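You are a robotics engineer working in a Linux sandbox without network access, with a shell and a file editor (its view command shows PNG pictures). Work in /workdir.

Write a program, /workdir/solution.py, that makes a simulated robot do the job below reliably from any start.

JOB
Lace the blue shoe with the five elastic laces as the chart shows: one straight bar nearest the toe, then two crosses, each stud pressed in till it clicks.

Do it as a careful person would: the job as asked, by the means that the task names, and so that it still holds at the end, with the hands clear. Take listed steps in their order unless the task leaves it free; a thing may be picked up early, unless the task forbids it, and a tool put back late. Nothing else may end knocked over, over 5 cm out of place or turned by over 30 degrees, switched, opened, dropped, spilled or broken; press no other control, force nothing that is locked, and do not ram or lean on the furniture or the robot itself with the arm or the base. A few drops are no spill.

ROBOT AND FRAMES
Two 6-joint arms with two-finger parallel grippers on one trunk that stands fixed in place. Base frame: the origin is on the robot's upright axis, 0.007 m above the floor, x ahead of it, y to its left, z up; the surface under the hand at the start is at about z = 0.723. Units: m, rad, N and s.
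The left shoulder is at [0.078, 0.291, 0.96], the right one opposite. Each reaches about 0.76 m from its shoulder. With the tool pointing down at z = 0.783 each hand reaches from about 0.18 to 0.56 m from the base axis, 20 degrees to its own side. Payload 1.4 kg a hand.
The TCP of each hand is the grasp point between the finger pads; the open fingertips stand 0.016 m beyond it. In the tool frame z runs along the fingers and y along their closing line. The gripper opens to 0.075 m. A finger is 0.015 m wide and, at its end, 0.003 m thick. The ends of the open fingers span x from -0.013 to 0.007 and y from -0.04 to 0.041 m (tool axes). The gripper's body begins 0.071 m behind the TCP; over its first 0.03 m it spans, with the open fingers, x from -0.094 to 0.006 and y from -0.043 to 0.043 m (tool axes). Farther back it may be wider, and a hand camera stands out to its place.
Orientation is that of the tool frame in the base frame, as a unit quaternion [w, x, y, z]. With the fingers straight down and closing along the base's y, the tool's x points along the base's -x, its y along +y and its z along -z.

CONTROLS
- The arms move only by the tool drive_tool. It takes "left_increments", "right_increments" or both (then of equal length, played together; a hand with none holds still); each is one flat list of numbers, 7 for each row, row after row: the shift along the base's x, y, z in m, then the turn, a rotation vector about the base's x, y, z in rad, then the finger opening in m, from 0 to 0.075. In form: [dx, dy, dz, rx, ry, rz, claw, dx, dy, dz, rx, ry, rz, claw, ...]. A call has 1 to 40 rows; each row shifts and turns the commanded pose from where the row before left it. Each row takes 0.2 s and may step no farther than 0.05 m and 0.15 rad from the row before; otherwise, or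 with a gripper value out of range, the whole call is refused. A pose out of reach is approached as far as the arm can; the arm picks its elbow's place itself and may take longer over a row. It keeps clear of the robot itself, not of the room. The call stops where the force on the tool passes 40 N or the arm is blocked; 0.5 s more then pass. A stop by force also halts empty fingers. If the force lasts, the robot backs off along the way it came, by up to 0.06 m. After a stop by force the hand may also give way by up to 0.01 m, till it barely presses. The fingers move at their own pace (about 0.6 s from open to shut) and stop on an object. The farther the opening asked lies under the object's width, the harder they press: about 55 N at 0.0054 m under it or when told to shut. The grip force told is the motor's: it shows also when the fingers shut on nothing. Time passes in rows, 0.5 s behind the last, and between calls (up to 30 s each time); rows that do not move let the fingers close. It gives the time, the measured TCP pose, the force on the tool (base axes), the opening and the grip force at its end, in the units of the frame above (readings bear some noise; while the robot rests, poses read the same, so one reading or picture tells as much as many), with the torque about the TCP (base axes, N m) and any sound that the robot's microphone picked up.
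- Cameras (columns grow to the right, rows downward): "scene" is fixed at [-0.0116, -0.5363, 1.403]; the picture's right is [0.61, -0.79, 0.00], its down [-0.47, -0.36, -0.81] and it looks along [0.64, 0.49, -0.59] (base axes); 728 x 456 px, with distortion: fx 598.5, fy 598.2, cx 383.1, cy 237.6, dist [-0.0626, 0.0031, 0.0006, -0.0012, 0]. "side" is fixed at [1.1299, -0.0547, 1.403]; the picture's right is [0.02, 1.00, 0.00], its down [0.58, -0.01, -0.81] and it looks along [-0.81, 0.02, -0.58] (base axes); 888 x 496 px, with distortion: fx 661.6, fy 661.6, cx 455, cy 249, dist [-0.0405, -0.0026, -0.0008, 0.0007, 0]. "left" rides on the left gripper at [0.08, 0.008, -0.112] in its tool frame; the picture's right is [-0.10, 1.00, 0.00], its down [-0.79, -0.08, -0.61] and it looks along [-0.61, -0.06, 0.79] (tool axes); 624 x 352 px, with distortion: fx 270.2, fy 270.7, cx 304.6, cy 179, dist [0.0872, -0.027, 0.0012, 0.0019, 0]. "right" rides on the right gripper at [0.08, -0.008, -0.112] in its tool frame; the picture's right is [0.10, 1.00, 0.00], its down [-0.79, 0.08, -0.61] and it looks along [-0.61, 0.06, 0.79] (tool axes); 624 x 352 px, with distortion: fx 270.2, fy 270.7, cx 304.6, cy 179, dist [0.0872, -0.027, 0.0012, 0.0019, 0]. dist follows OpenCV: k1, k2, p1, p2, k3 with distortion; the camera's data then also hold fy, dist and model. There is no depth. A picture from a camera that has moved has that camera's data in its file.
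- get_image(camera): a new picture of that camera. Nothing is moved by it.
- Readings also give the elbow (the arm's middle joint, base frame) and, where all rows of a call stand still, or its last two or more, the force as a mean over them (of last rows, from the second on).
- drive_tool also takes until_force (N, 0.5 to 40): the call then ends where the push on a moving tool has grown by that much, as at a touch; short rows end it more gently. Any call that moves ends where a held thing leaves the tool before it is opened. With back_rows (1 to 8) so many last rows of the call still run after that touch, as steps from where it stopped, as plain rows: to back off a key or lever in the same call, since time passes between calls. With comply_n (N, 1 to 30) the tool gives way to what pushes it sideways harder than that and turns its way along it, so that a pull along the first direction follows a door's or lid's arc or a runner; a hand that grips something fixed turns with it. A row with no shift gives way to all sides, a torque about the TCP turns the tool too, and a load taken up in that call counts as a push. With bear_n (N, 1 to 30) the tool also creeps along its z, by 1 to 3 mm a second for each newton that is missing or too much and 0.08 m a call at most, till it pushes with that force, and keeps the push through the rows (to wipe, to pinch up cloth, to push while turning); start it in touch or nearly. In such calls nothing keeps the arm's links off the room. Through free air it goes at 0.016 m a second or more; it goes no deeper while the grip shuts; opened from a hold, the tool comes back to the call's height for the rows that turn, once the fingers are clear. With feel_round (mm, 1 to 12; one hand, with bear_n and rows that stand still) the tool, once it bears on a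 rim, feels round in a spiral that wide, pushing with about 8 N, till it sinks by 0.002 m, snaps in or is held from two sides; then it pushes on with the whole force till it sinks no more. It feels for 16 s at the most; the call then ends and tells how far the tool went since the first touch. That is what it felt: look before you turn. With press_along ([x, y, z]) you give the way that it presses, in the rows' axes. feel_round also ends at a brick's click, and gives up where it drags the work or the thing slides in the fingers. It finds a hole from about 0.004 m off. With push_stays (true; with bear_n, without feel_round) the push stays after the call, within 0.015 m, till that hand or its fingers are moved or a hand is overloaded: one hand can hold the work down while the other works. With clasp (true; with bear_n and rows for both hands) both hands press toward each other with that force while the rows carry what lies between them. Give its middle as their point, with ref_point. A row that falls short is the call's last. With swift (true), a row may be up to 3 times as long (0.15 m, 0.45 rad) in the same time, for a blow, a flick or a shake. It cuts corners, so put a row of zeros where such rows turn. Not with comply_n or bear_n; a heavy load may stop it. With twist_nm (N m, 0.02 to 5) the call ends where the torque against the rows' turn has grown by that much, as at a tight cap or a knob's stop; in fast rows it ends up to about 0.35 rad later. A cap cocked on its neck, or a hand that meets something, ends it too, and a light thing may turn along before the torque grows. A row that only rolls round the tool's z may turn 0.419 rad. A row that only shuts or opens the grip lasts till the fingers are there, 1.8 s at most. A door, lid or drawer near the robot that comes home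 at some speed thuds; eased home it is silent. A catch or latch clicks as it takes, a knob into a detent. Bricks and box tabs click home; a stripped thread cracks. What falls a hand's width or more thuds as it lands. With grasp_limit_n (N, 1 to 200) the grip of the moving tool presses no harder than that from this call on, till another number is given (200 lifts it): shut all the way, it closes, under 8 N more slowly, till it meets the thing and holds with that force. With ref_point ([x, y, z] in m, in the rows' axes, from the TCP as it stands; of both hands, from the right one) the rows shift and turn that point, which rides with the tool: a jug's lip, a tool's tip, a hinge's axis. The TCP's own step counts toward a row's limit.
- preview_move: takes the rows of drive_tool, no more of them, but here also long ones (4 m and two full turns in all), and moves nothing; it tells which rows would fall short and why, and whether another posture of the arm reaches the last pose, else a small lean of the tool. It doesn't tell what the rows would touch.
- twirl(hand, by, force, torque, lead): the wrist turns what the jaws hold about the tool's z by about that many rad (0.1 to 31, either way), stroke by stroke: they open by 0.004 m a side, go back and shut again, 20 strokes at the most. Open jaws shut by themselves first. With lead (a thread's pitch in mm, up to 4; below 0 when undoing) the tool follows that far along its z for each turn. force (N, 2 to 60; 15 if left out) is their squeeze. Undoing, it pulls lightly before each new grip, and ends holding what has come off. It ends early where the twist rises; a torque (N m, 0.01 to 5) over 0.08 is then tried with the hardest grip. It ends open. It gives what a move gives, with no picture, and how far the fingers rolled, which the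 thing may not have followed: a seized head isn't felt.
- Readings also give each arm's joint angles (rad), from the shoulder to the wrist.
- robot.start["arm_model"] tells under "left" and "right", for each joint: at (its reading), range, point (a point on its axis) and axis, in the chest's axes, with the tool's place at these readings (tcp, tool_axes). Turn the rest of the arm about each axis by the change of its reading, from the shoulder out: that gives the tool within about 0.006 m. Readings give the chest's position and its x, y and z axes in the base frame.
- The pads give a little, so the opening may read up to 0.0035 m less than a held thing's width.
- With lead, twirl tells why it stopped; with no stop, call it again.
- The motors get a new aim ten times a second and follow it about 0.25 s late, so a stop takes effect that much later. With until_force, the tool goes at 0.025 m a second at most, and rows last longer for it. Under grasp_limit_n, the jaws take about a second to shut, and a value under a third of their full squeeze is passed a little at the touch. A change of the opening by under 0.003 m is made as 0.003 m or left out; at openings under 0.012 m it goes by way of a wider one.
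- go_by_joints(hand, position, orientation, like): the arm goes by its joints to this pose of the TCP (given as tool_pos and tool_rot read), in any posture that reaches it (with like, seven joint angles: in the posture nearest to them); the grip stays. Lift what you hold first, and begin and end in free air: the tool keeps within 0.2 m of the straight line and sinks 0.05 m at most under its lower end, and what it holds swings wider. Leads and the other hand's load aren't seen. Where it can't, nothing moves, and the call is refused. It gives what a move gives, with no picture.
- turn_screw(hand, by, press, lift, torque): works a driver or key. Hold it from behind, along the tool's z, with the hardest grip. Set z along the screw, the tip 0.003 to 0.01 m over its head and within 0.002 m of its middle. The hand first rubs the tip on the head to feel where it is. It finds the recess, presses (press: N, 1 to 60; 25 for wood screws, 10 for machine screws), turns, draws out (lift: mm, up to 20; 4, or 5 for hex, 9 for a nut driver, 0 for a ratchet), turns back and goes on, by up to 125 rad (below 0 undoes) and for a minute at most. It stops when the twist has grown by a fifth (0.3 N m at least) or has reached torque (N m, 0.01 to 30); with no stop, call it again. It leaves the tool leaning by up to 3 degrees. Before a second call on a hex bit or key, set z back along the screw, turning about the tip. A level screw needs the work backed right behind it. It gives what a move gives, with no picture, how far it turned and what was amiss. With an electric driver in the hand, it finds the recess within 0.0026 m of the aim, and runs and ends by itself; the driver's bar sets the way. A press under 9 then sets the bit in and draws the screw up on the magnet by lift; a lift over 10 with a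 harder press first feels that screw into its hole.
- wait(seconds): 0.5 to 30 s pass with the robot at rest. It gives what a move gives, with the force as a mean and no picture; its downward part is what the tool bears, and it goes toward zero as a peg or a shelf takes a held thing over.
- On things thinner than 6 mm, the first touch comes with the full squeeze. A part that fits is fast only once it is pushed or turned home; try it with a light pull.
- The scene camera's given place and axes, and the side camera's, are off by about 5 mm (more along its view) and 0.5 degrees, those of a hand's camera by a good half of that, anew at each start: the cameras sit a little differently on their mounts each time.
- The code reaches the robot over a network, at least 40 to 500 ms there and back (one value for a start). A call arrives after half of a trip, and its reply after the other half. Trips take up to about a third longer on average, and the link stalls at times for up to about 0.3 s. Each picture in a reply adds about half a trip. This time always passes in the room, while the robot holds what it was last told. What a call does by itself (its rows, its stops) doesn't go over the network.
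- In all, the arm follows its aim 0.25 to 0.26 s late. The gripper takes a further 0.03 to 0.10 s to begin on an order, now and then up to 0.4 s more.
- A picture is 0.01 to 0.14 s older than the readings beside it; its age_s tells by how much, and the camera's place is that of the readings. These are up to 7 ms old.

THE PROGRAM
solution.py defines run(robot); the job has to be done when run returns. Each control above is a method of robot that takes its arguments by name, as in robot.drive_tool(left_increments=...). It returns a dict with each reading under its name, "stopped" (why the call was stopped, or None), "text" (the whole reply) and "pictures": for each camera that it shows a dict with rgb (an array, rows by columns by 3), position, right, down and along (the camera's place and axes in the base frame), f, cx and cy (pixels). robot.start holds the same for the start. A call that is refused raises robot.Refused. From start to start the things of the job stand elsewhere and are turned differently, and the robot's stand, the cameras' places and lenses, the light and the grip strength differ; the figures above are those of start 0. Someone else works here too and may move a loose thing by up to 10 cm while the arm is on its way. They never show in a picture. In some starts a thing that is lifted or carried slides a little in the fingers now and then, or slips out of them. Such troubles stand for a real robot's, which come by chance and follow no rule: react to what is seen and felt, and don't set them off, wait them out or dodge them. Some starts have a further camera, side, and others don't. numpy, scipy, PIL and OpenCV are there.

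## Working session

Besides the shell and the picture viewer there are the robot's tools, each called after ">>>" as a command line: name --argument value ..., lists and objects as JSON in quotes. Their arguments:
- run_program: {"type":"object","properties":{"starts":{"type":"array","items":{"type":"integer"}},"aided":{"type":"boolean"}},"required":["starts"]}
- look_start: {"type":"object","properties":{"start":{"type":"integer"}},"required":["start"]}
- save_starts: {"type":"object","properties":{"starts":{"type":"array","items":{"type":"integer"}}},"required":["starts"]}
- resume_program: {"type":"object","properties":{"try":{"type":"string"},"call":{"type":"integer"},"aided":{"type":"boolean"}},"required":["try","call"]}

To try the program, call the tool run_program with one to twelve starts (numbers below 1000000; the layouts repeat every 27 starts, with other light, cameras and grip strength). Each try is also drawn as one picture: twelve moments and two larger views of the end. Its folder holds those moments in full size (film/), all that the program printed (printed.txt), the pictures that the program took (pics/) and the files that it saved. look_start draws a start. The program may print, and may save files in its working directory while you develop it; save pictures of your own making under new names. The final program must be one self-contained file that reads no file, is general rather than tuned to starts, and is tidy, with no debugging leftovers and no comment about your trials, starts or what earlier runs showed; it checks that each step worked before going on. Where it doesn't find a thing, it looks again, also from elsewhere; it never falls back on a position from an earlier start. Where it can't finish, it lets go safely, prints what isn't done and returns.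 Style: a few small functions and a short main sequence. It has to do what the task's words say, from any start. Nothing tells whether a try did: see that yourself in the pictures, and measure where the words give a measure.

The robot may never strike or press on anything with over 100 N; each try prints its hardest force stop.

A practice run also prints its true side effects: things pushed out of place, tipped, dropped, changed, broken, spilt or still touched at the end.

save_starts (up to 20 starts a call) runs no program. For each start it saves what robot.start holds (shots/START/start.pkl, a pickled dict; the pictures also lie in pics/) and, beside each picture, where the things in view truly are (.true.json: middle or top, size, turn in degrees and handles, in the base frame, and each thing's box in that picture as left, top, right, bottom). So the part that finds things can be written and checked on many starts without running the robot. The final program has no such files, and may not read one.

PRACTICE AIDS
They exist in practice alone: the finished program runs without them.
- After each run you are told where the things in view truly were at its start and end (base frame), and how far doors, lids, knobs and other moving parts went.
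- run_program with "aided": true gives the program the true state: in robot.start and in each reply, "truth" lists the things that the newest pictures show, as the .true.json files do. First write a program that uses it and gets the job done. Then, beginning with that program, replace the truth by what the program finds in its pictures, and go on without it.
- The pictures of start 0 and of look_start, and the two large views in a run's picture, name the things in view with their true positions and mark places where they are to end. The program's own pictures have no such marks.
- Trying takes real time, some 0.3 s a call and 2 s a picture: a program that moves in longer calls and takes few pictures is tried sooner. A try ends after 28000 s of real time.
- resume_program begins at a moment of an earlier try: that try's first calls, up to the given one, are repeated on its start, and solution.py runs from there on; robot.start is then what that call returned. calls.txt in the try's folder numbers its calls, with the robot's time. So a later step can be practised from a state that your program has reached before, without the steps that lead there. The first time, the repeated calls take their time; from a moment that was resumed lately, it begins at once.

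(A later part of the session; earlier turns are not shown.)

>>> run_program --starts '[1,2,3,5,6,7]' --aided true

```text
start 1: the program ran to its end; ended at 1178 s after 522 calls; force stops 2, the hardest at 46 N; side effects: blue shoe is still touched; picture: runs/028_start1/film.png
truly, at the start (base frame, m): orange elastic lace middle [0.642, 0.134, 0.744]; lace stud middle [0.613, 0.146, 0.744], turned -112.0 degrees; lace stud middle [0.671, 0.122, 0.744], turned 68.0 degrees; orange elastic lace middle [0.626, 0.095, 0.744]; lace stud middle [0.597, 0.107, 0.744], turned -112.0 degrees; lace stud middle [0.655, 0.083, 0.744], turned 68.0 degrees; orange elastic lace middle [0.61, 0.056, 0.744]; lace stud middle [0.582, 0.068, 0.744], turned -112.0 degrees; lace stud middle [0.639, 0.045, 0.744], turned 68.0 degrees; orange elastic lace middle [0.594, 0.017, 0.744]; lace stud middle [0.566, 0.029, 0.744], turned -112.0 degrees; lace stud middle [0.623, 0.006, 0.744], turned 68.0 degrees; orange elastic lace middle [0.579, -0.021, 0.744]; lace stud middle [0.55, -0.01, 0.744], turned -112.0 degrees; lace stud middle [0.607, -0.033, 0.744], turned 68.0 degrees; blue shoe tongue middle [0.504, -0.329, 0.828], turned to -6.5 degrees (shut -43.0, open 0.0)
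truly, at the end (base frame, m): orange elastic lace middle [0.381, -0.317, 0.817]; lace stud middle [0.386, -0.309, 0.831], turned -137.0 degrees; lace stud middle [0.38, -0.321, 0.791], turned -159.0 degrees; orange elastic lace middle [0.403, -0.311, 0.844]; lace stud middle [0.423, -0.304, 0.858], turned 86.0 degrees; lace stud middle [0.383, -0.325, 0.838], turned -84.0 degrees; orange elastic lace middle [0.41, -0.288, 0.834]; lace stud middle [0.427, -0.289, 0.849], turned 83.0 degrees; lace stud middle [0.389, -0.293, 0.825], turned -97.0 degrees; orange elastic lace middle [0.594, 0.018, 0.744]; lace stud middle [0.565, 0.029, 0.744], turned -112.0 degrees; lace stud middle [0.622, 0.006, 0.744], turned 68.0 degrees; orange elastic lace middle [0.385, -0.334, 0.849]; lace stud middle [0.402, -0.331, 0.845], turned -140.0 degrees; lace stud middle [0.379, -0.358, 0.845], turned -93.0 degrees; blue shoe tongue middle [0.41, -0.339, 0.841], turned to -7.3 degrees (shut -43.0, open 0.0)
truly, parts that move: blue shoe tongue turns from -43 (shut) to 0 (open) degrees: -6.5 at the start, -7.3 to -6.5 on the way, -7.3 at the end
Trying again: the right hand holds no stud.
Trying again: the right hand cannot reach there.
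Trying again: the right hand holds no stud.
Trying again: the loose stud cannot be made out.
Trying again: the loose stud cannot be made out.
Trying again: the loose stud cannot be made out.
_TROUBLES', 5): raise RuntimeError('enough')
                                                       ^^^^^^^^^^^^^^^^^^^^^^^^^^^^
RuntimeError: enough

start 2: the program ran to its end; ended at 2791 s after 1198 calls; force stops 2, the hardest at 43 N; side effects: none; picture: runs/028_start2/film.png
truly, at the start (base frame, m): orange elastic lace middle [0.664, 0.247, 0.754]; lace stud middle [0.637, 0.263, 0.754], turned -121.0 degrees; lace stud middle [0.69, 0.231, 0.754], turned 59.0 degrees; orange elastic lace middle [0.642, 0.211, 0.754]; lace stud middle [0.616, 0.227, 0.754], turned -121.0 degrees; lace stud middle [0.669, 0.195, 0.754], turned 59.0 degrees; orange elastic lace middle [0.621, 0.175, 0.754]; lace stud middle [0.594, 0.191, 0.754], turned -121.0 degrees; lace stud middle [0.647, 0.159, 0.754], turned 59.0 degrees; orange elastic lace middle [0.599, 0.139, 0.754]; lace stud middle [0.573, 0.155, 0.754], turned -121.0 degrees; lace stud middle [0.626, 0.123, 0.754], turned 59.0 degrees; orange elastic lace middle [0.578, 0.103, 0.754]; lace stud middle [0.551, 0.118, 0.754], turned -121.0 degrees; lace stud middle [0.604, 0.087, 0.754], turned 59.0 degrees; blue shoe tongue middle [0.481, -0.193, 0.838], turned to -6.5 degrees (shut -43.0, open 0.0)
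truly, at the end (base frame, m): orange elastic lace middle [0.664, 0.247, 0.754]; lace stud middle [0.637, 0.263, 0.754], turned -121.0 degrees; lace stud middle [0.69, 0.231, 0.754], turned 59.0 degrees; orange elastic lace middle [0.642, 0.211, 0.754]; lace stud middle [0.616, 0.227, 0.754], turned -121.0 degrees; lace stud middle [0.669, 0.195, 0.754], turned 59.0 degrees; orange elastic lace middle [0.621, 0.175, 0.754]; lace stud middle [0.594, 0.191, 0.754], turned -121.0 degrees; lace stud middle [0.647, 0.159, 0.754], turned 59.0 degrees; orange elastic lace middle [0.599, 0.139, 0.754]; lace stud middle [0.573, 0.155, 0.754], turned -121.0 degrees; lace stud middle [0.626, 0.123, 0.754], turned 59.0 degrees; orange elastic lace middle [0.424, -0.187, 0.829]; lace stud middle [0.431, -0.164, 0.832], turned 150.0 degrees; lace stud middle [0.419, -0.209, 0.834], turned -28.0 degrees; blue shoe tongue middle [0.472, -0.199, 0.837], turned to -8.0 degrees (shut -43.0, open 0.0)
truly, parts that move: blue shoe tongue turns from -43 (shut) to 0 (open) degrees: -6.5 at the start, -8.2 to -6.5 on the way, -8 at the end
Trying again: a stud has come out again.
Trying again: the right arm was stopped.
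Trying again: there is no room to look.
Trying again: there is no room to look.
Trying again: there is no room to look.
Trying again: there is no room to look.
_TROUBLES', 5): raise RuntimeError('enough')
                                                       ^^^^^^^^^^^^^^^^^^^^^^^^^^^^
RuntimeError: enough

start 3: the program ran to its end; ended at 1338 s after 624 calls; force stops 0; side effects: none; picture: runs/028_start3/film.png
truly, at the start (base frame, m): orange elastic lace middle [0.633, 0.019, 0.745]; lace stud middle [0.603, 0.025, 0.745], turned -100.0 degrees; lace stud middle [0.664, 0.014, 0.745], turned 80.0 degrees; orange elastic lace middle [0.626, -0.022, 0.745]; lace stud middle [0.595, -0.017, 0.745], turned -100.0 degrees; lace stud middle [0.656, -0.028, 0.745], turned 80.0 degrees; orange elastic lace middle [0.618, -0.063, 0.745]; lace stud middle [0.588, -0.058, 0.745], turned -100.0 degrees; lace stud middle [0.649, -0.069, 0.745], turned 80.0 degrees; orange elastic lace middle [0.611, -0.105, 0.745]; lace stud middle [0.58, -0.099, 0.745], turned -100.0 degrees; lace stud middle [0.641, -0.11, 0.745], turned 80.0 degrees; orange elastic lace middle [0.603, -0.146, 0.745]; lace stud middle [0.573, -0.141, 0.745], turned -100.0 degrees; lace stud middle [0.634, -0.152, 0.745], turned 80.0 degrees; blue shoe tongue middle [0.456, -0.383, 0.829], turned to -6.5 degrees (shut -43.0, open 0.0)
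truly, at the end (base frame, m): orange elastic lace middle [0.634, 0.02, 0.745]; lace stud middle [0.603, 0.026, 0.745], turned -101.0 degrees; lace stud middle [0.664, 0.014, 0.745], turned 79.0 degrees; orange elastic lace middle [0.413, -0.372, 0.821]; lace stud middle [0.416, -0.35, 0.823], turned -177.0 degrees; lace stud middle [0.405, -0.394, 0.823], turned -14.0 degrees; orange elastic lace middle [0.435, -0.381, 0.842]; lace stud middle [0.419, -0.398, 0.831], turned -67.0 degrees; lace stud middle [0.445, -0.357, 0.839], turned 145.0 degrees; orange elastic lace middle [0.467, -0.385, 0.854]; lace stud middle [0.461, -0.361, 0.847], turned -138.0 degrees; lace stud middle [0.466, -0.412, 0.85], turned 2.0 degrees; orange elastic lace middle [0.429, -0.379, 0.832]; lace stud middle [0.431, -0.354, 0.831], turned -179.0 degrees; lace stud middle [0.435, -0.402, 0.839], turned 14.0 degrees; blue shoe tongue middle [0.456, -0.384, 0.829], turned to -6.9 degrees (shut -43.0, open 0.0)
truly, parts that move: blue shoe tongue turns from -43 (shut) to 0 (open) degrees: -6.5 at the start, -6.9 to -6.5 on the way, -6.9 at the end
Trying again: the left hand holds no stud.
solution.py:758: RuntimeWarning: Mean of empty slice.
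  return np.maximum(0, [sum(weight * sample(image, view.project(placed(x)(points)), 0).mean(-1)
  ret = um.true_divide(
  ret = ret.dtype.type(ret / rcount)
Trying again: no lace is in the holder.
Trying again: the dropped lace is nowhere to be seen.
Trying again: the dropped lace is nowhere to be seen.
Trying again: the dropped lace is nowhere to be seen.
Trying again: the dropped lace is nowhere to be seen.
_TROUBLES', 5): raise RuntimeError('enough')
                                                       ^^^^^^^^^^^^^^^^^^^^^^^^^^^^
RuntimeError: enough

start 5: the program ran to its end; ended at 1064 s after 524 calls; force stops 0; side effects: none; picture: runs/028_start5/film.png
truly, at the start (base frame, m): orange elastic lace middle [0.529, 0.218, 0.756]; lace stud middle [0.501, 0.204, 0.756], turned -65.0 degrees; lace stud middle [0.557, 0.231, 0.756], turned 115.0 degrees; orange elastic lace middle [0.547, 0.18, 0.756]; lace stud middle [0.519, 0.166, 0.756], turned -65.0 degrees; lace stud middle [0.575, 0.193, 0.756], turned 115.0 degrees; orange elastic lace middle [0.565, 0.142, 0.756]; lace stud middle [0.537, 0.128, 0.756], turned -65.0 degrees; lace stud middle [0.593, 0.155, 0.756], turned 115.0 degrees; orange elastic lace middle [0.583, 0.104, 0.756]; lace stud middle [0.555, 0.09, 0.756], turned -65.0 degrees; lace stud middle [0.611, 0.117, 0.756], turned 115.0 degrees; orange elastic lace middle [0.601, 0.066, 0.756]; lace stud middle [0.573, 0.052, 0.756], turned -65.0 degrees; lace stud middle [0.629, 0.079, 0.756], turned 115.0 degrees; blue shoe tongue middle [0.546, -0.333, 0.84], turned to -6.5 degrees (shut -43.0, open 0.0)
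truly, at the end (base frame, m): orange elastic lace middle [0.529, 0.219, 0.757]; lace stud middle [0.501, 0.206, 0.756], turned -64.0 degrees; lace stud middle [0.557, 0.233, 0.756], turned 117.0 degrees; orange elastic lace middle [0.496, -0.321, 0.831]; lace stud middle [0.501, -0.3, 0.834], turned 133.0 degrees; lace stud middle [0.493, -0.345, 0.835], turned -10.0 degrees; orange elastic lace middle [0.565, 0.144, 0.757]; lace stud middle [0.537, 0.131, 0.756], turned -65.0 degrees; lace stud middle [0.593, 0.157, 0.756], turned 115.0 degrees; orange elastic lace middle [0.518, -0.327, 0.843]; lace stud middle [0.516, -0.303, 0.843], turned 146.0 degrees; lace stud middle [0.523, -0.35, 0.851], turned 5.0 degrees; orange elastic lace middle [0.601, 0.067, 0.757]; lace stud middle [0.573, 0.055, 0.756], turned -68.0 degrees; lace stud middle [0.629, 0.081, 0.756], turned 116.0 degrees; blue shoe tongue middle [0.544, -0.331, 0.84], turned to -6.8 degrees (shut -43.0, open 0.0)
truly, parts that move: blue shoe tongue turns from -43 (shut) to 0 (open) degrees: -6.5 at the start, -6.8 to -6.5 on the way, -6.8 at the end
solution.py:758: RuntimeWarning: Mean of empty slice.
  return np.maximum(0, [sum(weight * sample(image, view.project(placed(x)(points)), 0).mean(-1)
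  ret = um.true_divide(
  ret = ret.dtype.type(ret / rcount)
Trying again: no lace is in the holder.
Trying again: the dropped lace is nowhere to be seen.
Trying again: the dropped lace is nowhere to be seen.
Trying again: the dropped lace is nowhere to be seen.
Trying again: the dropped lace is nowhere to be seen.
Trying again: the dropped lace is nowhere to be seen.
_TROUBLES', 5): raise RuntimeError('enough')
                                                       ^^^^^^^^^^^^^^^^^^^^^^^^^^^^
RuntimeError: enough

start 6: the program ran to its end; ended at 1093 s after 484 calls; force stops 0; side effects: blue shoe tipped; elastic b is still touched; picture: runs/028_start6/film.png
truly, at the start (base frame, m): orange elastic lace middle [0.601, 0.125, 0.752]; lace stud middle [0.57, 0.128, 0.752], turned -96.0 degrees; lace stud middle [0.632, 0.122, 0.752], turned 84.0 degrees; orange elastic lace middle [0.597, 0.083, 0.752]; lace stud middle [0.566, 0.086, 0.752], turned -96.0 degrees; lace stud middle [0.628, 0.08, 0.752], turned 84.0 degrees; orange elastic lace middle [0.593, 0.042, 0.752]; lace stud middle [0.562, 0.045, 0.752], turned -96.0 degrees; lace stud middle [0.623, 0.038, 0.752], turned 84.0 degrees; orange elastic lace middle [0.588, 0.0, 0.752]; lace stud middle [0.558, 0.003, 0.752], turned -96.0 degrees; lace stud middle [0.619, -0.003, 0.752], turned 84.0 degrees; orange elastic lace middle [0.584, -0.042, 0.752]; lace stud middle [0.553, -0.039, 0.752], turned -96.0 degrees; lace stud middle [0.615, -0.045, 0.752], turned 84.0 degrees; blue shoe tongue middle [0.562, -0.316, 0.836], turned to -6.5 degrees (shut -43.0, open 0.0)
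truly, at the end (base frame, m): orange elastic lace middle [0.601, 0.125, 0.752]; lace stud middle [0.57, 0.129, 0.752], turned -95.0 degrees; lace stud middle [0.632, 0.122, 0.752], turned 84.0 degrees; orange elastic lace middle [0.538, -0.285, 0.802]; lace stud middle [0.542, -0.286, 0.779], turned -102.0 degrees; lace stud middle [0.529, -0.282, 0.823], turned 87.0 degrees; orange elastic lace middle [0.537, -0.252, 0.797]; lace stud middle [0.542, -0.268, 0.778], turned -127.0 degrees; lace stud middle [0.529, -0.248, 0.82], turned 92.0 degrees; orange elastic lace middle [0.536, -0.254, 0.802]; lace stud middle [0.529, -0.265, 0.821], turned 96.0 degrees; lace stud middle [0.542, -0.252, 0.776], turned -71.0 degrees; orange elastic lace middle [0.566, -0.3, 0.865]; lace stud middle [0.561, -0.299, 0.837], turned -4.0 degrees; lace stud middle [0.585, -0.305, 0.881], turned -125.0 degrees; blue running shoe middle [0.574, -0.245, 0.809], turned -117.0 degrees
truly, parts that move: blue shoe tongue turns from -43 (shut) to 0 (open) degrees: -6.5 at the start, -7.8 to -5.8 on the way, -5.8 at the end
Trying again: the right hand cannot reach there.
Trying again: the right hand cannot reach there.
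Trying again: the right hand cannot reach there.
Trying again: the right hand cannot reach there.
Trying again: the right hand cannot reach there.
Trying again: the right hand cannot reach there.
_TROUBLES', 5): raise RuntimeError('enough')
                                                       ^^^^^^^^^^^^^^^^^^^^^^^^^^^^
RuntimeError: enough

start 7: the program ran to its end; ended at 1103 s after 489 calls; force stops 0; side effects: none; picture: runs/028_start7/film.png
truly, at the start (base frame, m): orange elastic lace middle [0.585, -0.032, 0.756]; lace stud middle [0.554, -0.028, 0.756], turned -98.0 degrees; lace stud middle [0.616, -0.037, 0.756], turned 82.0 degrees; orange elastic lace middle [0.579, -0.074, 0.756]; lace stud middle [0.548, -0.069, 0.756], turned -98.0 degrees; lace stud middle [0.61, -0.078, 0.756], turned 82.0 degrees; orange elastic lace middle [0.573, -0.115, 0.756]; lace stud middle [0.542, -0.111, 0.756], turned -98.0 degrees; lace stud middle [0.604, -0.12, 0.756], turned 82.0 degrees; orange elastic lace middle [0.567, -0.157, 0.756]; lace stud middle [0.536, -0.152, 0.756], turned -98.0 degrees; lace stud middle [0.598, -0.161, 0.756], turned 82.0 degrees; orange elastic lace middle [0.561, -0.199, 0.756]; lace stud middle [0.53, -0.194, 0.756], turned -98.0 degrees; lace stud middle [0.592, -0.203, 0.756], turned 82.0 degrees; blue shoe tongue middle [0.456, -0.444, 0.84], turned to -6.5 degrees (shut -43.0, open 0.0)
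truly, at the end (base frame, m): orange elastic lace middle [0.585, -0.032, 0.756]; lace stud middle [0.554, -0.028, 0.756], turned -98.0 degrees; lace stud middle [0.616, -0.037, 0.756], turned 82.0 degrees; orange elastic lace middle [0.406, -0.434, 0.833]; lace stud middle [0.416, -0.413, 0.834], turned 167.0 degrees; lace stud middle [0.406, -0.457, 0.834], turned -32.0 degrees; orange elastic lace middle [0.438, -0.441, 0.846]; lace stud middle [0.431, -0.416, 0.842], turned -166.0 degrees; lace stud middle [0.437, -0.464, 0.851], turned 15.0 degrees; orange elastic lace middle [0.436, -0.444, 0.853]; lace stud middle [0.421, -0.46, 0.842], turned -82.0 degrees; lace stud middle [0.446, -0.419, 0.85], turned 142.0 degrees; orange elastic lace middle [0.561, -0.199, 0.756]; lace stud middle [0.53, -0.194, 0.756], turned -98.0 degrees; lace stud middle [0.592, -0.203, 0.756], turned 82.0 degrees; blue shoe tongue middle [0.458, -0.445, 0.84], turned to -6.7 degrees (shut -43.0, open 0.0)
truly, parts that move: blue shoe tongue turns from -43 (shut) to 0 (open) degrees: -6.5 at the start, -7.1 to -6.5 on the way, -6.7 at the end
Trying again: the left hand cannot reach there.
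Trying again: there is no room to hold the lace out.
Trying again: there is no room to hold the lace out.
Trying again: the right hand holds no stud.
solution.py:758: RuntimeWarning: Mean of empty slice.
  return np.maximum(0, [sum(weight * sample(image, view.project(placed(x)(points)), 0).mean(-1)
  ret = um.true_divide(
  ret = ret.dtype.type(ret / rcount)
Trying again: no lace is in the holder.
Trying again: the dropped lace is nowhere to be seen.
_TROUBLES', 5): raise RuntimeError('enough')
                                                       ^^^^^^^^^^^^^^^^^^^^^^^^^^^^
RuntimeError: enough
```

```bash
cd /workdir && cat > dev/b.sh <<'E'
#!/bin/bash
# brief: b.sh run:start [regex] [width]
r=$(printf %03d ${1%%:*}); s=''; [[ $1 == *:* ]] && s=start${1##*:}
grep -E "${2:-^====|^!!!!|^loose|best to pick|REGRIP|^holder|stopped|thud|Error}" /workdir/runs/${r}_*$s/out.txt | cut -c1-${3:-150}
E
chmod +x dev/b.sh; for s in 1 3; do echo "#### $s"; dev/b.sh 28:$s; done
```

```text
#### 1
==== STATE 43 seated []
holder [608.28  53.21 749.17] [0, 1, 2, 3, 4, 6, 7, 8, 9] [0, 1, 2, 3, 4]
==== STATE 56 seated []
==== STATE 76 seated []
==== STATE 91 seated [0]
loose [-23.6   28.09   7.97] [ 0.88  0.47 -0.  ] [ 0.46 -0.86  0.23] 1.023
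   best to pick up the stud 1.425
==== STATE 107 seated [0]
==== STATE 120 seated [0, 5]
holder [608.82  53.3  749.21] [0, 1, 3, 4, 5, 8, 9] [1, 3, 4]
==== STATE 134 seated [0, 5]
==== STATE 157 seated [0, 5]
==== STATE 172 seated [0, 5, 2]
loose [16.06 31.77 18.35] [0.96 0.24 0.12] [ 0.2  -0.94  0.28] 0.908
   best to pick up the stud 2.402
==== STATE 195 seated [0, 5, 2]
==== STATE 208 seated [0, 5, 2, 6]
holder [608.03  53.27 749.25] [0, 1, 4, 5, 9] [0, 4]
==== STATE 222 seated [0, 5, 2, 6]
==== STATE 238 seated [0, 5, 2, 6]
==== STATE 254 seated [0, 5, 2, 6, 7]
loose [ 20.22 -34.91  18.86] [ 0.96 -0.07  0.26] [-0.02  0.94  0.34] 0.872
   best to pick up the stud 2.787
!!!! TROUBLE the right hand holds no stud check_held<close_on<take_loose<take_from_shoe<advance<lace
==== STATE 285 seated [0, 5, 2, 6, 7]
loose [ 30.4  -32.63  20.12] [0.94 0.08 0.34] [-0.19  0.94  0.29] 0.924
   best to pick up the stud 3.267
==== STATE 305 seated [0, 5, 2, 6, 7]
==== STATE 318 seated [0, 5, 2, 6, 7, 1]
holder [609.    52.32 749.25] [0, 1, 5] [0]
==== STATE 338 seated [0, 5, 2, 6, 7, 1]
==== STATE 355 seated [0, 5, 2, 6, 7, 1]
==== STATE 368 seated [0, 5, 2, 6, 7, 1, 4]
loose [54.89 32.92 34.08] [ 0.99  0.12 -0.02] [ 0.12 -0.98  0.15] 0.801
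   best to pick up the stud 2.223
==== STATE 385 seated [0, 5, 2, 6, 7, 1, 4]
  [394] r t=887.6 lag [-160  165   67 -290 -287   -6] F [-3.9, -0.3, 2.4] w 0.01 57.8 stopped in row 12 (right hand): the force on the tool passed its
  [405] r t=910.5 lag [-105  149   45 -375 -240  -14] F [-17.5, 14.8, 31.0] w 0.01 58.1  ['heard: thud', 'stops so far: 1, the hardest at 41 N']
  [406] r t=912.6 lag [-102  336 -269 -101 -200  141] F [11.3, 6.9, 0.2] w 0.01 58.1 stopped in row 8 (right hand): the force on the tool passed its l
!!!! TROUBLE the right hand cannot reach there move<seat<advance<lace
==== STATE 413 seated [0, 5, 2, 6, 7, 1, 4]
REGRIP
==== STATE 446 seated [0, 5, 2, 6, 7, 1, 4]
loose [29.28  3.52 41.89] [ 0.47 -0.24 -0.85] [-0.22 -0.96  0.15] 0.614
   best to pick up the stud 0.135
!!!! TROUBLE the right hand holds no stud check_held<close_on<take_loose<take_from_shoe<advance<lace
==== STATE 478 seated [0, 5, 2, 6, 7, 1, 4]
loose [28.27  1.95 34.95] [-0.7  -0.28 -0.66] [ 0.71 -0.43 -0.56] 0.258
!!!! TROUBLE the loose stud cannot be made out find_loose<take_from_shoe<advance<lace
==== STATE 496 seated [0, 5, 2, 6, 7, 1, 4]
loose [10.42 16.27 26.96] [-0.37 -0.73  0.58] [-0.49  0.68  0.55] -0.25
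!!!! TROUBLE the loose stud cannot be made out find_loose<take_from_shoe<advance<lace
==== STATE 514 seated [0, 5, 2, 6, 7, 1, 4]
loose [ 9.96 12.27 21.22] [-0.36 -0.74  0.56] [0.05 0.59 0.81] -0.784
!!!! TROUBLE the loose stud cannot be made out find_loose<take_from_shoe<advance<lace
    if TROUBLES[0] > globals().get('MAX_TROUBLES', 5): raise RuntimeError('enough')
RuntimeError: enough
#### 3
==== STATE 43 seated []
holder [619.75 -65.62 749.61] [0, 1, 2, 3, 5, 6, 7, 8] [0, 1, 2, 3, 4]
==== STATE 57 seated []
==== STATE 77 seated []
==== STATE 90 seated [0]
loose [-21.21  30.02   7.1 ] [0.9  0.44 0.05] [ 0.42 -0.89  0.2 ] 0.935
   best to pick up the stud 1.405
==== STATE 113 seated [0]
==== STATE 127 seated [0, 5]
holder [617.26 -67.93 749.59] [0, 1, 2, 5, 6, 7] [0, 1, 2]
!!!! TROUBLE the left hand holds no stud check_held<close_on<take_from_holder<advance<lace
==== STATE 154 seated [0, 5]
holder [620.76 -66.   749.6 ] [0, 1, 2, 5] [0, 1, 2]
==== STATE 173 seated [0, 5]
==== STATE 190 seated [0, 5]
==== STATE 206 seated [0, 5, 2]
loose [16.04 31.96 18.43] [0.95 0.24 0.19] [ 0.18 -0.94  0.28] 0.889
   best to pick up the stud 2.896
==== STATE 229 seated [0, 5, 2]
==== STATE 240 seated [0, 5, 2, 6]
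holder [619.5  -65.13 749.6 ] [1, 2, 6, 7] []
==== STATE 254 seated [0, 5, 2, 6]
==== STATE 274 seated [0, 5, 2, 6]
==== STATE 288 seated [0, 5, 2, 6, 7]
loose [ 18.77 -34.05  18.83] [ 0.97 -0.18  0.15] [0.13 0.95 0.27] 0.934
   best to pick up the stud 2.564
==== STATE 305 seated [0, 5, 2, 6, 7]
==== STATE 316 seated [0, 5, 2, 6, 7, 1]
holder [618.18 -63.88 749.6 ] [1, 6] [1]
==== STATE 329 seated [0, 5, 2, 6, 7, 1]
==== STATE 353 seated [0, 5, 2, 6, 7, 1]
==== STATE 369 seated [0, 5, 2, 6, 7, 1, 4]
loose [59.6  31.03 34.28] [ 0.97 -0.14  0.2 ] [-0.19 -0.95  0.25] 0.781
   best to pick up the stud 2.598
==== STATE 386 seated [0, 5, 2, 6, 7, 1, 4]
==== STATE 398 seated [0, 5, 2, 6, 7, 1, 4, 8]
holder [606.92 590.5  749.57] [] []
!!!! TROUBLE no lace is in the holder check_holder<take_from_holder<advance<lace
==== STATE 414 seated [0, 5, 2, 6, 7, 1, 4, 8]
!!!! TROUBLE the dropped lace is nowhere to be seen find_dropped<take_dropped<advance<lace
==== STATE 469 seated [0, 5, 2, 6, 7, 1, 4, 8]
!!!! TROUBLE the dropped lace is nowhere to be seen find_dropped<take_dropped<advance<lace
==== STATE 524 seated [0, 5, 2, 6, 7, 1, 4, 8]
!!!! TROUBLE the dropped lace is nowhere to be seen find_dropped<take_dropped<advance<lace
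==== STATE 579 seated [0, 5, 2, 6, 7, 1, 4, 8]
!!!! TROUBLE the dropped lace is nowhere to be seen find_dropped<take_dropped<advance<lace
    if TROUBLES[0] > globals().get('MAX_TROUBLES', 5): raise RuntimeError('enough')
RuntimeError: enough
```

```bash
cd /workdir && for s in 2 5 6 7; do echo "#### $s"; dev/b.sh 28:$s "^!!!!|^loose|best to pick|REGRIP|^holder|stopped|thud" 140 | uniq; done; for s in 1 3 6 7; do echo "#### $s";  dev/b.sh 28:$s "^pressed|^eyelets|snap" 110 | paste -sd' ' | sed 's/eyelets/\neyelets/g; s/  */ /g; s/w 0.01[0-9]* [0-9.]*//g; s/t=[0-9.]*//g' | cut -c1-230; done
```

```text
#### 2
holder [619.06 172.53 748.26] [0, 1, 2, 3, 4, 5, 6, 7, 8] [0, 1, 2, 3, 4]
loose [-23.08  28.57   7.03] [0.87 0.49 0.03] [ 0.48 -0.86  0.18] 1.004
   best to pick up the stud 1.141
!!!! TROUBLE a stud has come out again check_seated<seat<advance<lace
loose [  6.58 -22.45  17.5 ] [ 0.46  0.23 -0.86] [-0.16  0.97  0.17] 0.899
   best to pick up the stud 0.11
REGRIP
loose [  4.02 -26.04  19.66] [ 0.38  0.24 -0.89] [-0.04  0.97  0.24] 0.895
   best to pick up the stud 0.11
REGRIP
loose [  3.8  -26.78  19.76] [ 0.37  0.31 -0.88] [-0.09  0.95  0.3 ] 0.904
   best to pick up the stud 0.113
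REGRIP
loose [  4.08 -26.52  20.03] [ 0.39  0.22 -0.89] [0.01 0.97 0.25] 0.896
   best to pick up the stud 0.111
REGRIP
loose [  3.07 -27.88  20.63] [ 0.34  0.4  -0.85] [-0.08  0.91  0.4 ] 0.797
   best to pick up the stud 0.118
REGRIP
loose [  4.66 -26.06  18.82] [ 0.37  0.22 -0.9 ] [0.06 0.96 0.26] 0.853
   best to pick up the stud 0.11
REGRIP
loose [  4.49 -27.15  19.85] [ 0.38  0.24 -0.89] [0.04 0.96 0.27] 0.923
   best to pick up the stud 0.111
REGRIP
loose [  3.2  -27.37  19.72] [ 0.38  0.27 -0.89] [-0.06  0.96  0.26] 0.932
   best to pick up the stud 0.113
REGRIP
loose [  3.77 -27.15  19.7 ] [ 0.38  0.22 -0.9 ] [-0.01  0.97  0.23] 0.892
   best to pick up the stud 0.11
  [577] r t=1353.1 lag [-10 142  52 -82 -65 -27] F [-4.3, -1.9, 6.1] w 0.01 52.2 stopped in row 12 (right hand): the force on the tool passe
  [590] r t=1379.2 lag [-20 140  58 -90 -82 -29] F [-4.2, -1.0, 6.4] w 0.01 51.9 stopped in row 12 (right hand): the force on the tool passe
REGRIP
loose [  3.96 -26.99  19.41] [ 0.37  0.23 -0.9 ] [0.1  0.95 0.29] 0.897
   best to pick up the stud 0.112
  [616] r t=1439.3 lag [ -8 -24 -20  12 -13 -13] F [-0.6, 0.3, -1.0] w 0.0 39.2 stopped in row 7 (right hand): the held thing left the tool;
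!!!! TROUBLE the right arm was stopped drive<follow<move<take_from_shoe<advance<lace
loose [  2.89 -26.73  19.49] [ 0.34  0.21 -0.92] [0.07 0.97 0.25] 0.868
   best to pick up the stud 0.11
REGRIP
loose [  4.07 -27.3   19.6 ] [ 0.42  0.27 -0.87] [0.01 0.95 0.3 ] 0.9
   best to pick up the stud 0.117
REGRIP
loose [  4.72 -27.22  19.72] [ 0.39  0.22 -0.89] [0.02 0.97 0.25] 0.851
   best to pick up the stud 0.111
REGRIP
loose [  3.01 -28.7   19.52] [ 0.38  0.44 -0.81] [-0.07  0.89  0.45] 0.889
   best to pick up the stud 0.135
REGRIP
loose [  2.71 -28.04  19.54] [ 0.39  0.23 -0.89] [0.1  0.95 0.29] 0.902
   best to pick up the stud 0.117
REGRIP
loose [  1.31 -30.21  20.07] [ 0.32  0.4  -0.86] [-0.01  0.91  0.42] 0.891
   best to pick up the stud 0.121
REGRIP
loose [  0.22 -31.27  19.68] [ 0.34  0.42 -0.85] [-0.1   0.91  0.41] 0.884
   best to pick up the stud 0.128
REGRIP
loose [ -0.23 -29.63  19.9 ] [ 0.36  0.3  -0.88] [-0.02  0.95  0.31] 0.934
   best to pick up the stud 0.122
REGRIP
loose [ -0.31 -30.48  19.69] [ 0.38  0.31 -0.87] [-0.02  0.94  0.33] 0.768
   best to pick up the stud 0.13
REGRIP
loose [ -1.04 -31.08  20.1 ] [ 0.41  0.32 -0.85] [-0.01  0.94  0.35] 0.78
   best to pick up the stud 0.125
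REGRIP
!!!! TROUBLE there is no room to look best_of<peek<find_loose<take_from_shoe<advance<lace
#### 5
holder [563.82 140.95 756.73] [0, 1, 2, 3, 5, 6, 7, 8] [0, 1, 2, 3, 4]
loose [-19.28  29.84   7.28] [0.91 0.41 0.09] [ 0.37 -0.89  0.28] 0.925
   best to pick up the stud 1.505
holder [563.86 140.97 756.73] [0, 1, 2, 6] [0, 1, 2]
loose [17.01 31.7  18.82] [0.93 0.32 0.17] [ 0.24 -0.9   0.35] 0.908
   best to pick up the stud 3.995
  [199] r t=491.5 lag [ -63  127   10 -559  303   -2] F [0.2, -0.1, 2.0] w 0.01 56.0 stopped in row 12 (right hand): the arm was blocked; th
  [210] r t=511.5 lag [ -64  121   18 -565  304   -3] F [-0.2, 0.3, 1.9] w 0.01 55.7 stopped in row 12 (right hand): the arm was blocked; th
REGRIP
loose [15.7  25.38 25.65] [ 0.68 -0.37 -0.63] [-0.61 -0.76 -0.22] 0.823
   best to pick up the stud 0.709
holder [606.09 584.09 756.7 ] [6] []
!!!! TROUBLE no lace is in the holder check_holder<take_from_holder<advance<lace
!!!! TROUBLE the dropped lace is nowhere to be seen find_dropped<take_dropped<advance<lace
#### 6
holder [592.88  41.23 758.84] [0, 1, 2, 3, 5, 6, 7, 8] [0, 1, 2, 3, 4]
loose [-19.23  30.4    7.03] [0.92 0.37 0.09] [ 0.33 -0.9   0.27] 1.036
   best to pick up the stud 1.27
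holder [592.98  40.96 758.82] [0, 1, 2, 5, 6, 7] [0, 1, 2]
loose [20.51 33.4  19.42] [0.96 0.28 0.09] [ 0.23 -0.91  0.35] 0.969
   best to pick up the stud 2.0
holder [593.72  40.51 758.83] [0, 1, 5, 6] [0, 1]
loose [ 18.36 -32.43  19.09] [ 0.95 -0.27  0.17] [0.2  0.91 0.36] 0.886
   best to pick up the stud 3.764
holder [595.69  39.65 758.82] [0, 5] [0]
REGRIP
!!!! TROUBLE the right hand cannot reach there move<lift<seat<advance<lace
!!!! TROUBLE the right hand cannot reach there move<seat<advance<lace
#### 7
holder [ 573.97 -117.92  755.74] [0, 1, 2, 3, 5, 6, 7, 8] [0, 1, 2, 3, 4]
!!!! TROUBLE the left hand cannot reach there travel<close_on<take_from_holder<advance<lace
holder [ 571.95 -115.57  755.67] [0, 1, 2, 3, 5, 6, 7, 8] [0, 1, 2, 3]
REGRIP
!!!! TROUBLE there is no room to hold the lace out best_of<hold_out<hand_over<seat<advance<lace
REGRIP
!!!! TROUBLE there is no room to hold the lace out best_of<hold_out<hand_over<seat<advance<lace
loose [-9.27 34.15  9.88] [-0.57 -0.49 -0.66] [ 0.42 -0.86  0.28] 0.846
   best to pick up the stud 0.576
holder [ 572.17 -116.59  755.64] [0, 1, 2, 5, 6, 7] [0, 1, 2]
loose [19.86 31.34 18.6 ] [0.96 0.27 0.07] [ 0.24 -0.91  0.33] 0.805
   best to pick up the stud 1.315
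holder [ 572.15 -116.74  755.63] [0, 1, 6] [0, 1]
loose [ 16.71 -37.22  19.05] [ 0.95 -0.2   0.24] [0.13 0.95 0.29] 0.857
   best to pick up the stud 3.214
!!!! TROUBLE the right hand holds no stud check_held<close_on<take_loose<take_from_shoe<advance<lace
loose [ 25.42 -35.79  20.13] [ 0.98 -0.1   0.16] [0.03 0.92 0.4 ] 0.872
   best to pick up the stud 2.69
holder [606.92 590.5  755.6 ] [] []
!!!! TROUBLE no lace is in the holder check_holder<take_from_holder<advance<lace
!!!! TROUBLE the dropped lace is nowhere to be seen find_dropped<take_dropped<advance<lace
#### 1

eyelets [0, 1, 2, 3, 4] [ 0.42 -0.42 0.64] [85] r  lag [ 22 88 47 6 -30 -2] F [-7.4, -2.2, 22.1]  ['heard: snap'] pressed [-1.58 -1.13 4.41] 
eyelets [1, 2, 3, 4] [-0.56 -0.24 0.18] [114] r  lag [ -22 97 15 -394 6 2] F [-8.4, 3.9, 21.5]  ['heard: snap'] pressed [-0.99 -1.82 5.22] 
eyelets [1, 3, 4] [ 0.41 -0.7 0.55] [166] r  lag [ 49 91 43 11 -67 -4] F [-9.3, -6.5, 19.6]  ['heard: snap'] pressed [-0.46 -1.26 4.52] 
eyelets [1, 3, 8, 9] [ 0.26 -0.63 0.48] pressed [-2.17 0.28 1.94] [202] r  lag [ -43 124 18 -457 -109 -5] F [-9.1, 10.1, 26.2]  ['heard: snap'] pressed [-2.53 -1.8 5.89] 
eyelets [] [0. 0. 0.] [248] r  lag [ -51 97 41 -132 81 5] F [-9.6, 7.8, 20.7]  ['heard: snap'] pressed [ 1.19 -0.23 2.99] 
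eyelets [3, 4] [2.95 0.09 2.75] [312] r  lag [ 22 90 15 -288 164 7] F [-11.1, -0.7, 21.2]  ['heard: snap'] pressed [-0.67 -0.35 9.34] 
eyelets [3] [ 3.29 -1.02 1.04] [362] r  lag [102 101 41 -31 -64 2] F [-7.1, -14.1, 16.8]  ['heard: snap'] pressed [ 7.65 4.39 11.19] 
eyelets [] [0. 0. 0.] pressed [ 3.64 -13.91 -22.66] 
eyelets [] [0. 0. 0.] pressed [ 3.13 -2.7 -24.84] pressed [ 10.83 15.35 -11.98] 
eyelets [] [0. 0. 0.] pressed [-0.47 -2.26 -6.58] pressed [ 0.27 -1.67 -4.27] pressed [-1.79 -8.31 1.15] pressed [ 10. -16.55 7.32] pressed [ 8.15 -10.64 14.61] pressed [ 34.88 -16.54 16.07] 
eyelets [] [0. 0. 0.] pressed [9.87 5.55 8.85] pressed [ 9.76 3.63 10.99] pressed [ 9.76 -1.18 14.49] pressed [14.19 -9.16 15.44] pressed [ 9.81 -5.34 21.59] pressed [ 23.8 -17.82 16.38]
#### 3

eyelets [1, 2, 3, 4] [0.38 0.45 0.84] [84] r  lag [ 18 70 34 22 -76 -3] F [-10.0, -0.8, 17.9]  ['heard: snap'] pressed [-0.67 -1.27 4.65] 
eyelets [1, 2, 3, 4] [ 0.37 -0.06 0.02] [121] r  lag [ -17 82 -12 -438 -22 0] F [-16.9, 4.4, 20.4]  ['heard: snap'] pressed [ 0.28 -2.2 8.86] 
eyelets [1, 2, 3, 4] [ 0.5 -0.56 0.74] [200] r  lag [ 44 79 34 14 -74 -4] F [-11.9, -4.3, 18.9]  ['heard: snap'] pressed [-0.33 -2.5 3.55] 
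eyelets [1, 3, 7, 8, 9] [ 0.85 -0.58 0.11] [234] r  lag [ -24 82 -4 -393 -51 -3] F [-10.4, 6.4, 18.6]  ['heard: snap'] pressed [-0.51 -0.76 6.79] 
eyelets [] [0. 0. 0.] [282] r  lag [-43 81 31 -71 58 5] F [-9.1, 9.7, 17.8]  ['heard: snap'] pressed [2.2 0.48 4.45] 
eyelets [3, 4] [0.26 0.04 0.39] [310] r  lag [ 21 78 -7 -256 190 7] F [-11.3, -0.3, 19.4]  ['heard: snap'] pressed [-1.38 0.21 6.81] 
eyelets [3, 4] [ 0.47 -1.12 -0.55] [363] r  lag [ 64 89 36 -52 57 -11] F [-4.5, -10.5, 16.7]  ['heard: snap'] pressed [28.47 22.98 17.74] 
eyelets [] [0. 0. 0.] [392] r  lag [ -66 90 23 -228 -105 -1] F [-6.0, 10.9, 18.9]  ['heard: snap'] pressed [-0.52 -2.22 8.73]
#### 6

eyelets [1, 2, 3, 4] [0.3 0.34 0.99] [88] r  lag [ 31 118 52 17 -35 -5] F [-10.6, -3.1, 22.7]  ['heard: snap'] pressed [-0.7 -1.66 4.85] 
eyelets [1, 2, 3, 4] [0.49 0.09 0.57] [125] r  lag [ -16 111 35 -322 -93 -9] F [-4.9, 3.4, 24.8]  ['heard: snap'] pressed [-0.91 -0.81 6.95] 
eyelets [3, 4] [0.73 0.22 1.01] [171] r  lag [ 66 119 57 14 -70 1] F [-10.6, -9.2, 21.8]  ['heard: snap'] pressed [ 0.22 -1.32 4.21] 
eyelets [1, 3] [1.23 0.54 0.56] [207] r  lag [ -31 112 31 -260 -202 1] F [-7.4, 4.9, 21.2]  ['heard: snap'] pressed [-1.99 -3.38 6.79] 
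eyelets [] [0. 0. 0.] [262] r  lag [ -50 119 40 -141 63 0] F [-11.2, 7.0, 20.9]  ['heard: snap'] pressed [0.7 1.2 2.95] 
eyelets [3, 4] [ 1.65 -1.18 0.81] [296] r  lag [ 42 112 34 -207 275 4] F [-9.9, -4.7, 21.4]  ['heard: snap'] pressed [-2.89 -1.63 6.36] 
eyelets [] [0. 0. 0.] pressed [15.43 20.78 13.97] pressed [21.48 25.73 20.18] pressed [40.34 49.08 42.39] pressed [50.92 60.87 64.53] pressed [31.48 38.84 27.14] pressed [52.77 60.64 77.74] 
eyelets [] [0. 0. 0.] pressed [45.8 57.56 46.25] pressed [49.79 59.48 52.1 ] pressed [43.49 54.58 40.64] pressed [58.95 63.77 68.54] pressed [30.37 44.82 22.53] pressed [55.7 59.21 79.49] 
eyelets [] [0. 0. 0.] pressed [38.01 49.58 31.41] pressed [54.7 62.72 51.65] pressed [47.99 59.23 38.26] pressed [62.32 63.7 65.81] pressed [26.66 42.5 16.93] pressed [60.07 60.97 80.61] 
eyelets [] [0. 0. 0.] pressed [38.68 58.61 43.97] pressed [46.06 63.9 54.77] pressed [40.99 59.59 42.4 ] pressed [48.08 61.4 62.24] pressed [27.81 48.77 20.64] pressed [51.96 62.35 82.21] 
eyelets [] [0. 0. 0.] pressed [14.64 12.95 22.39] pressed [37.83 21.6 53.89] pressed [32.83 26.99 63.24] pressed [37.32 30.91 68.13] pressed [38.6 31.11 62.68] pressed [32.19 19.76 62.75] 
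eyelets [] [0. 0. 0.] pressed [14.81 0.54 33.56] pressed [32.99 21.9 45.15] pressed [37.74 26.94 47.03] pressed [38.51 32.99 59.21] pressed [36.69 37.16 54.8 ] pressed [29.02 25.53 60.44] 
eyelets [] [0. 0. 0.] pressed [11.38 9.6 1.31] pressed [13.27 9.76 5.59] pressed [17.35 19.44 13.69] pressed [17.77 17.15 16.9 ] pressed [20.83 31.48 14.1 ] pressed [19.55 20.57 25.08]
#### 7

eyelets [1, 2, 3, 4] [ 0.2 -0.15 1.36] pressed [ 2.01 -0.56 5.92] pressed [ 2.32 -3.11 8.59] pressed [ 1.69 -3.34 9.26] pressed [ 3.86 -1.99 8.22] pressed [-0.3 -3.6 7.74] pressed [4.47 1.98 4.1 ] 
eyelets [0, 1, 2, 3, 4] [-2.74 -0.11 0.25] pressed [1.6 0.28 4.71] pressed [ 2.3 -2.93 7.92] pressed [ 1.46 -3.06 8.22] pressed [ 3.59 -1.57 7.22] pressed [-0.3 -3.22 6.95] pressed [4.39 2.45 3.09] 
eyelets [1, 2, 3, 4] [-1.17 -0.31 0.42] pressed [ 1.29 -0.76 4.39] pressed [ 1.72 -3.58 7.61] pressed [ 1.06 -4.33 7.58] pressed [ 3.07 -2.52 6.9 ] pressed [-1. -3.93 6.35] pressed [3.91 1.73 2.67] 
eyelets [0, 1, 2, 3, 4] [-3.55 -1. -0.08] pressed [1.54 0.1 4.47] pressed [ 2.01 -2.6 7.36] pressed [ 1.31 -3.64 7.76] pressed [ 3.45 -1.45 6.75] pressed [-0.76 -3.16 6.31] pressed [4.2 1.93 2.63] 
eyelets [0, 1, 2, 3, 4] [-4.5 -3.25 0.37] pressed [ 3.47 -0.41 5.35] pressed [ 3.82 -2.86 7.79] [180] r  lag [ 41 98 66 -2 -31 28] F [-10.4, -0.6, 26.0]  ['heard: snap'] pressed [ 3.37 -3.72 8.33] 
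eyelets [8, 9] [-0.67 -3.52 0.36] [213] r  lag [-13 78 47 218 -23 -2] F [-5.5, 3.9, 19.4]  ['heard: snap'] pressed [-1.71 7.69 6.64] 
eyelets [1, 2, 3, 4] [-1.64 -1.35 -0.3 ] [261] r  lag [ 59 103 53 5 -74 -9] F [-12.5, -6.9, 22.4]  ['heard: snap'] pressed [0.3 0.56 2.22] 
eyelets [1, 3] [-1.98 -2.1 0.62] [294] r  lag [ -21 93 -2 -398 -84 -3] F [-13.1, 6.8, 22.2]  ['heard: snap'] pressed [-1.56 -2.15 6.32] 
eyelets [] [0. 0. 0.] [355] r  lag [ -36 99 30 -158 47 0] F [-8.4, 9.8, 22.6]  ['heard: snap'] pressed [3.55 0.99 0.59] 
eyelets [3, 4] [ 0.48 -1.18 0.24] [422] r  lag [ 38 93 22 -319 124 8] F [-12.3, -1.1, 21.6]  ['heard: snap'] pressed [-2.81 -0.6 5.63]
```

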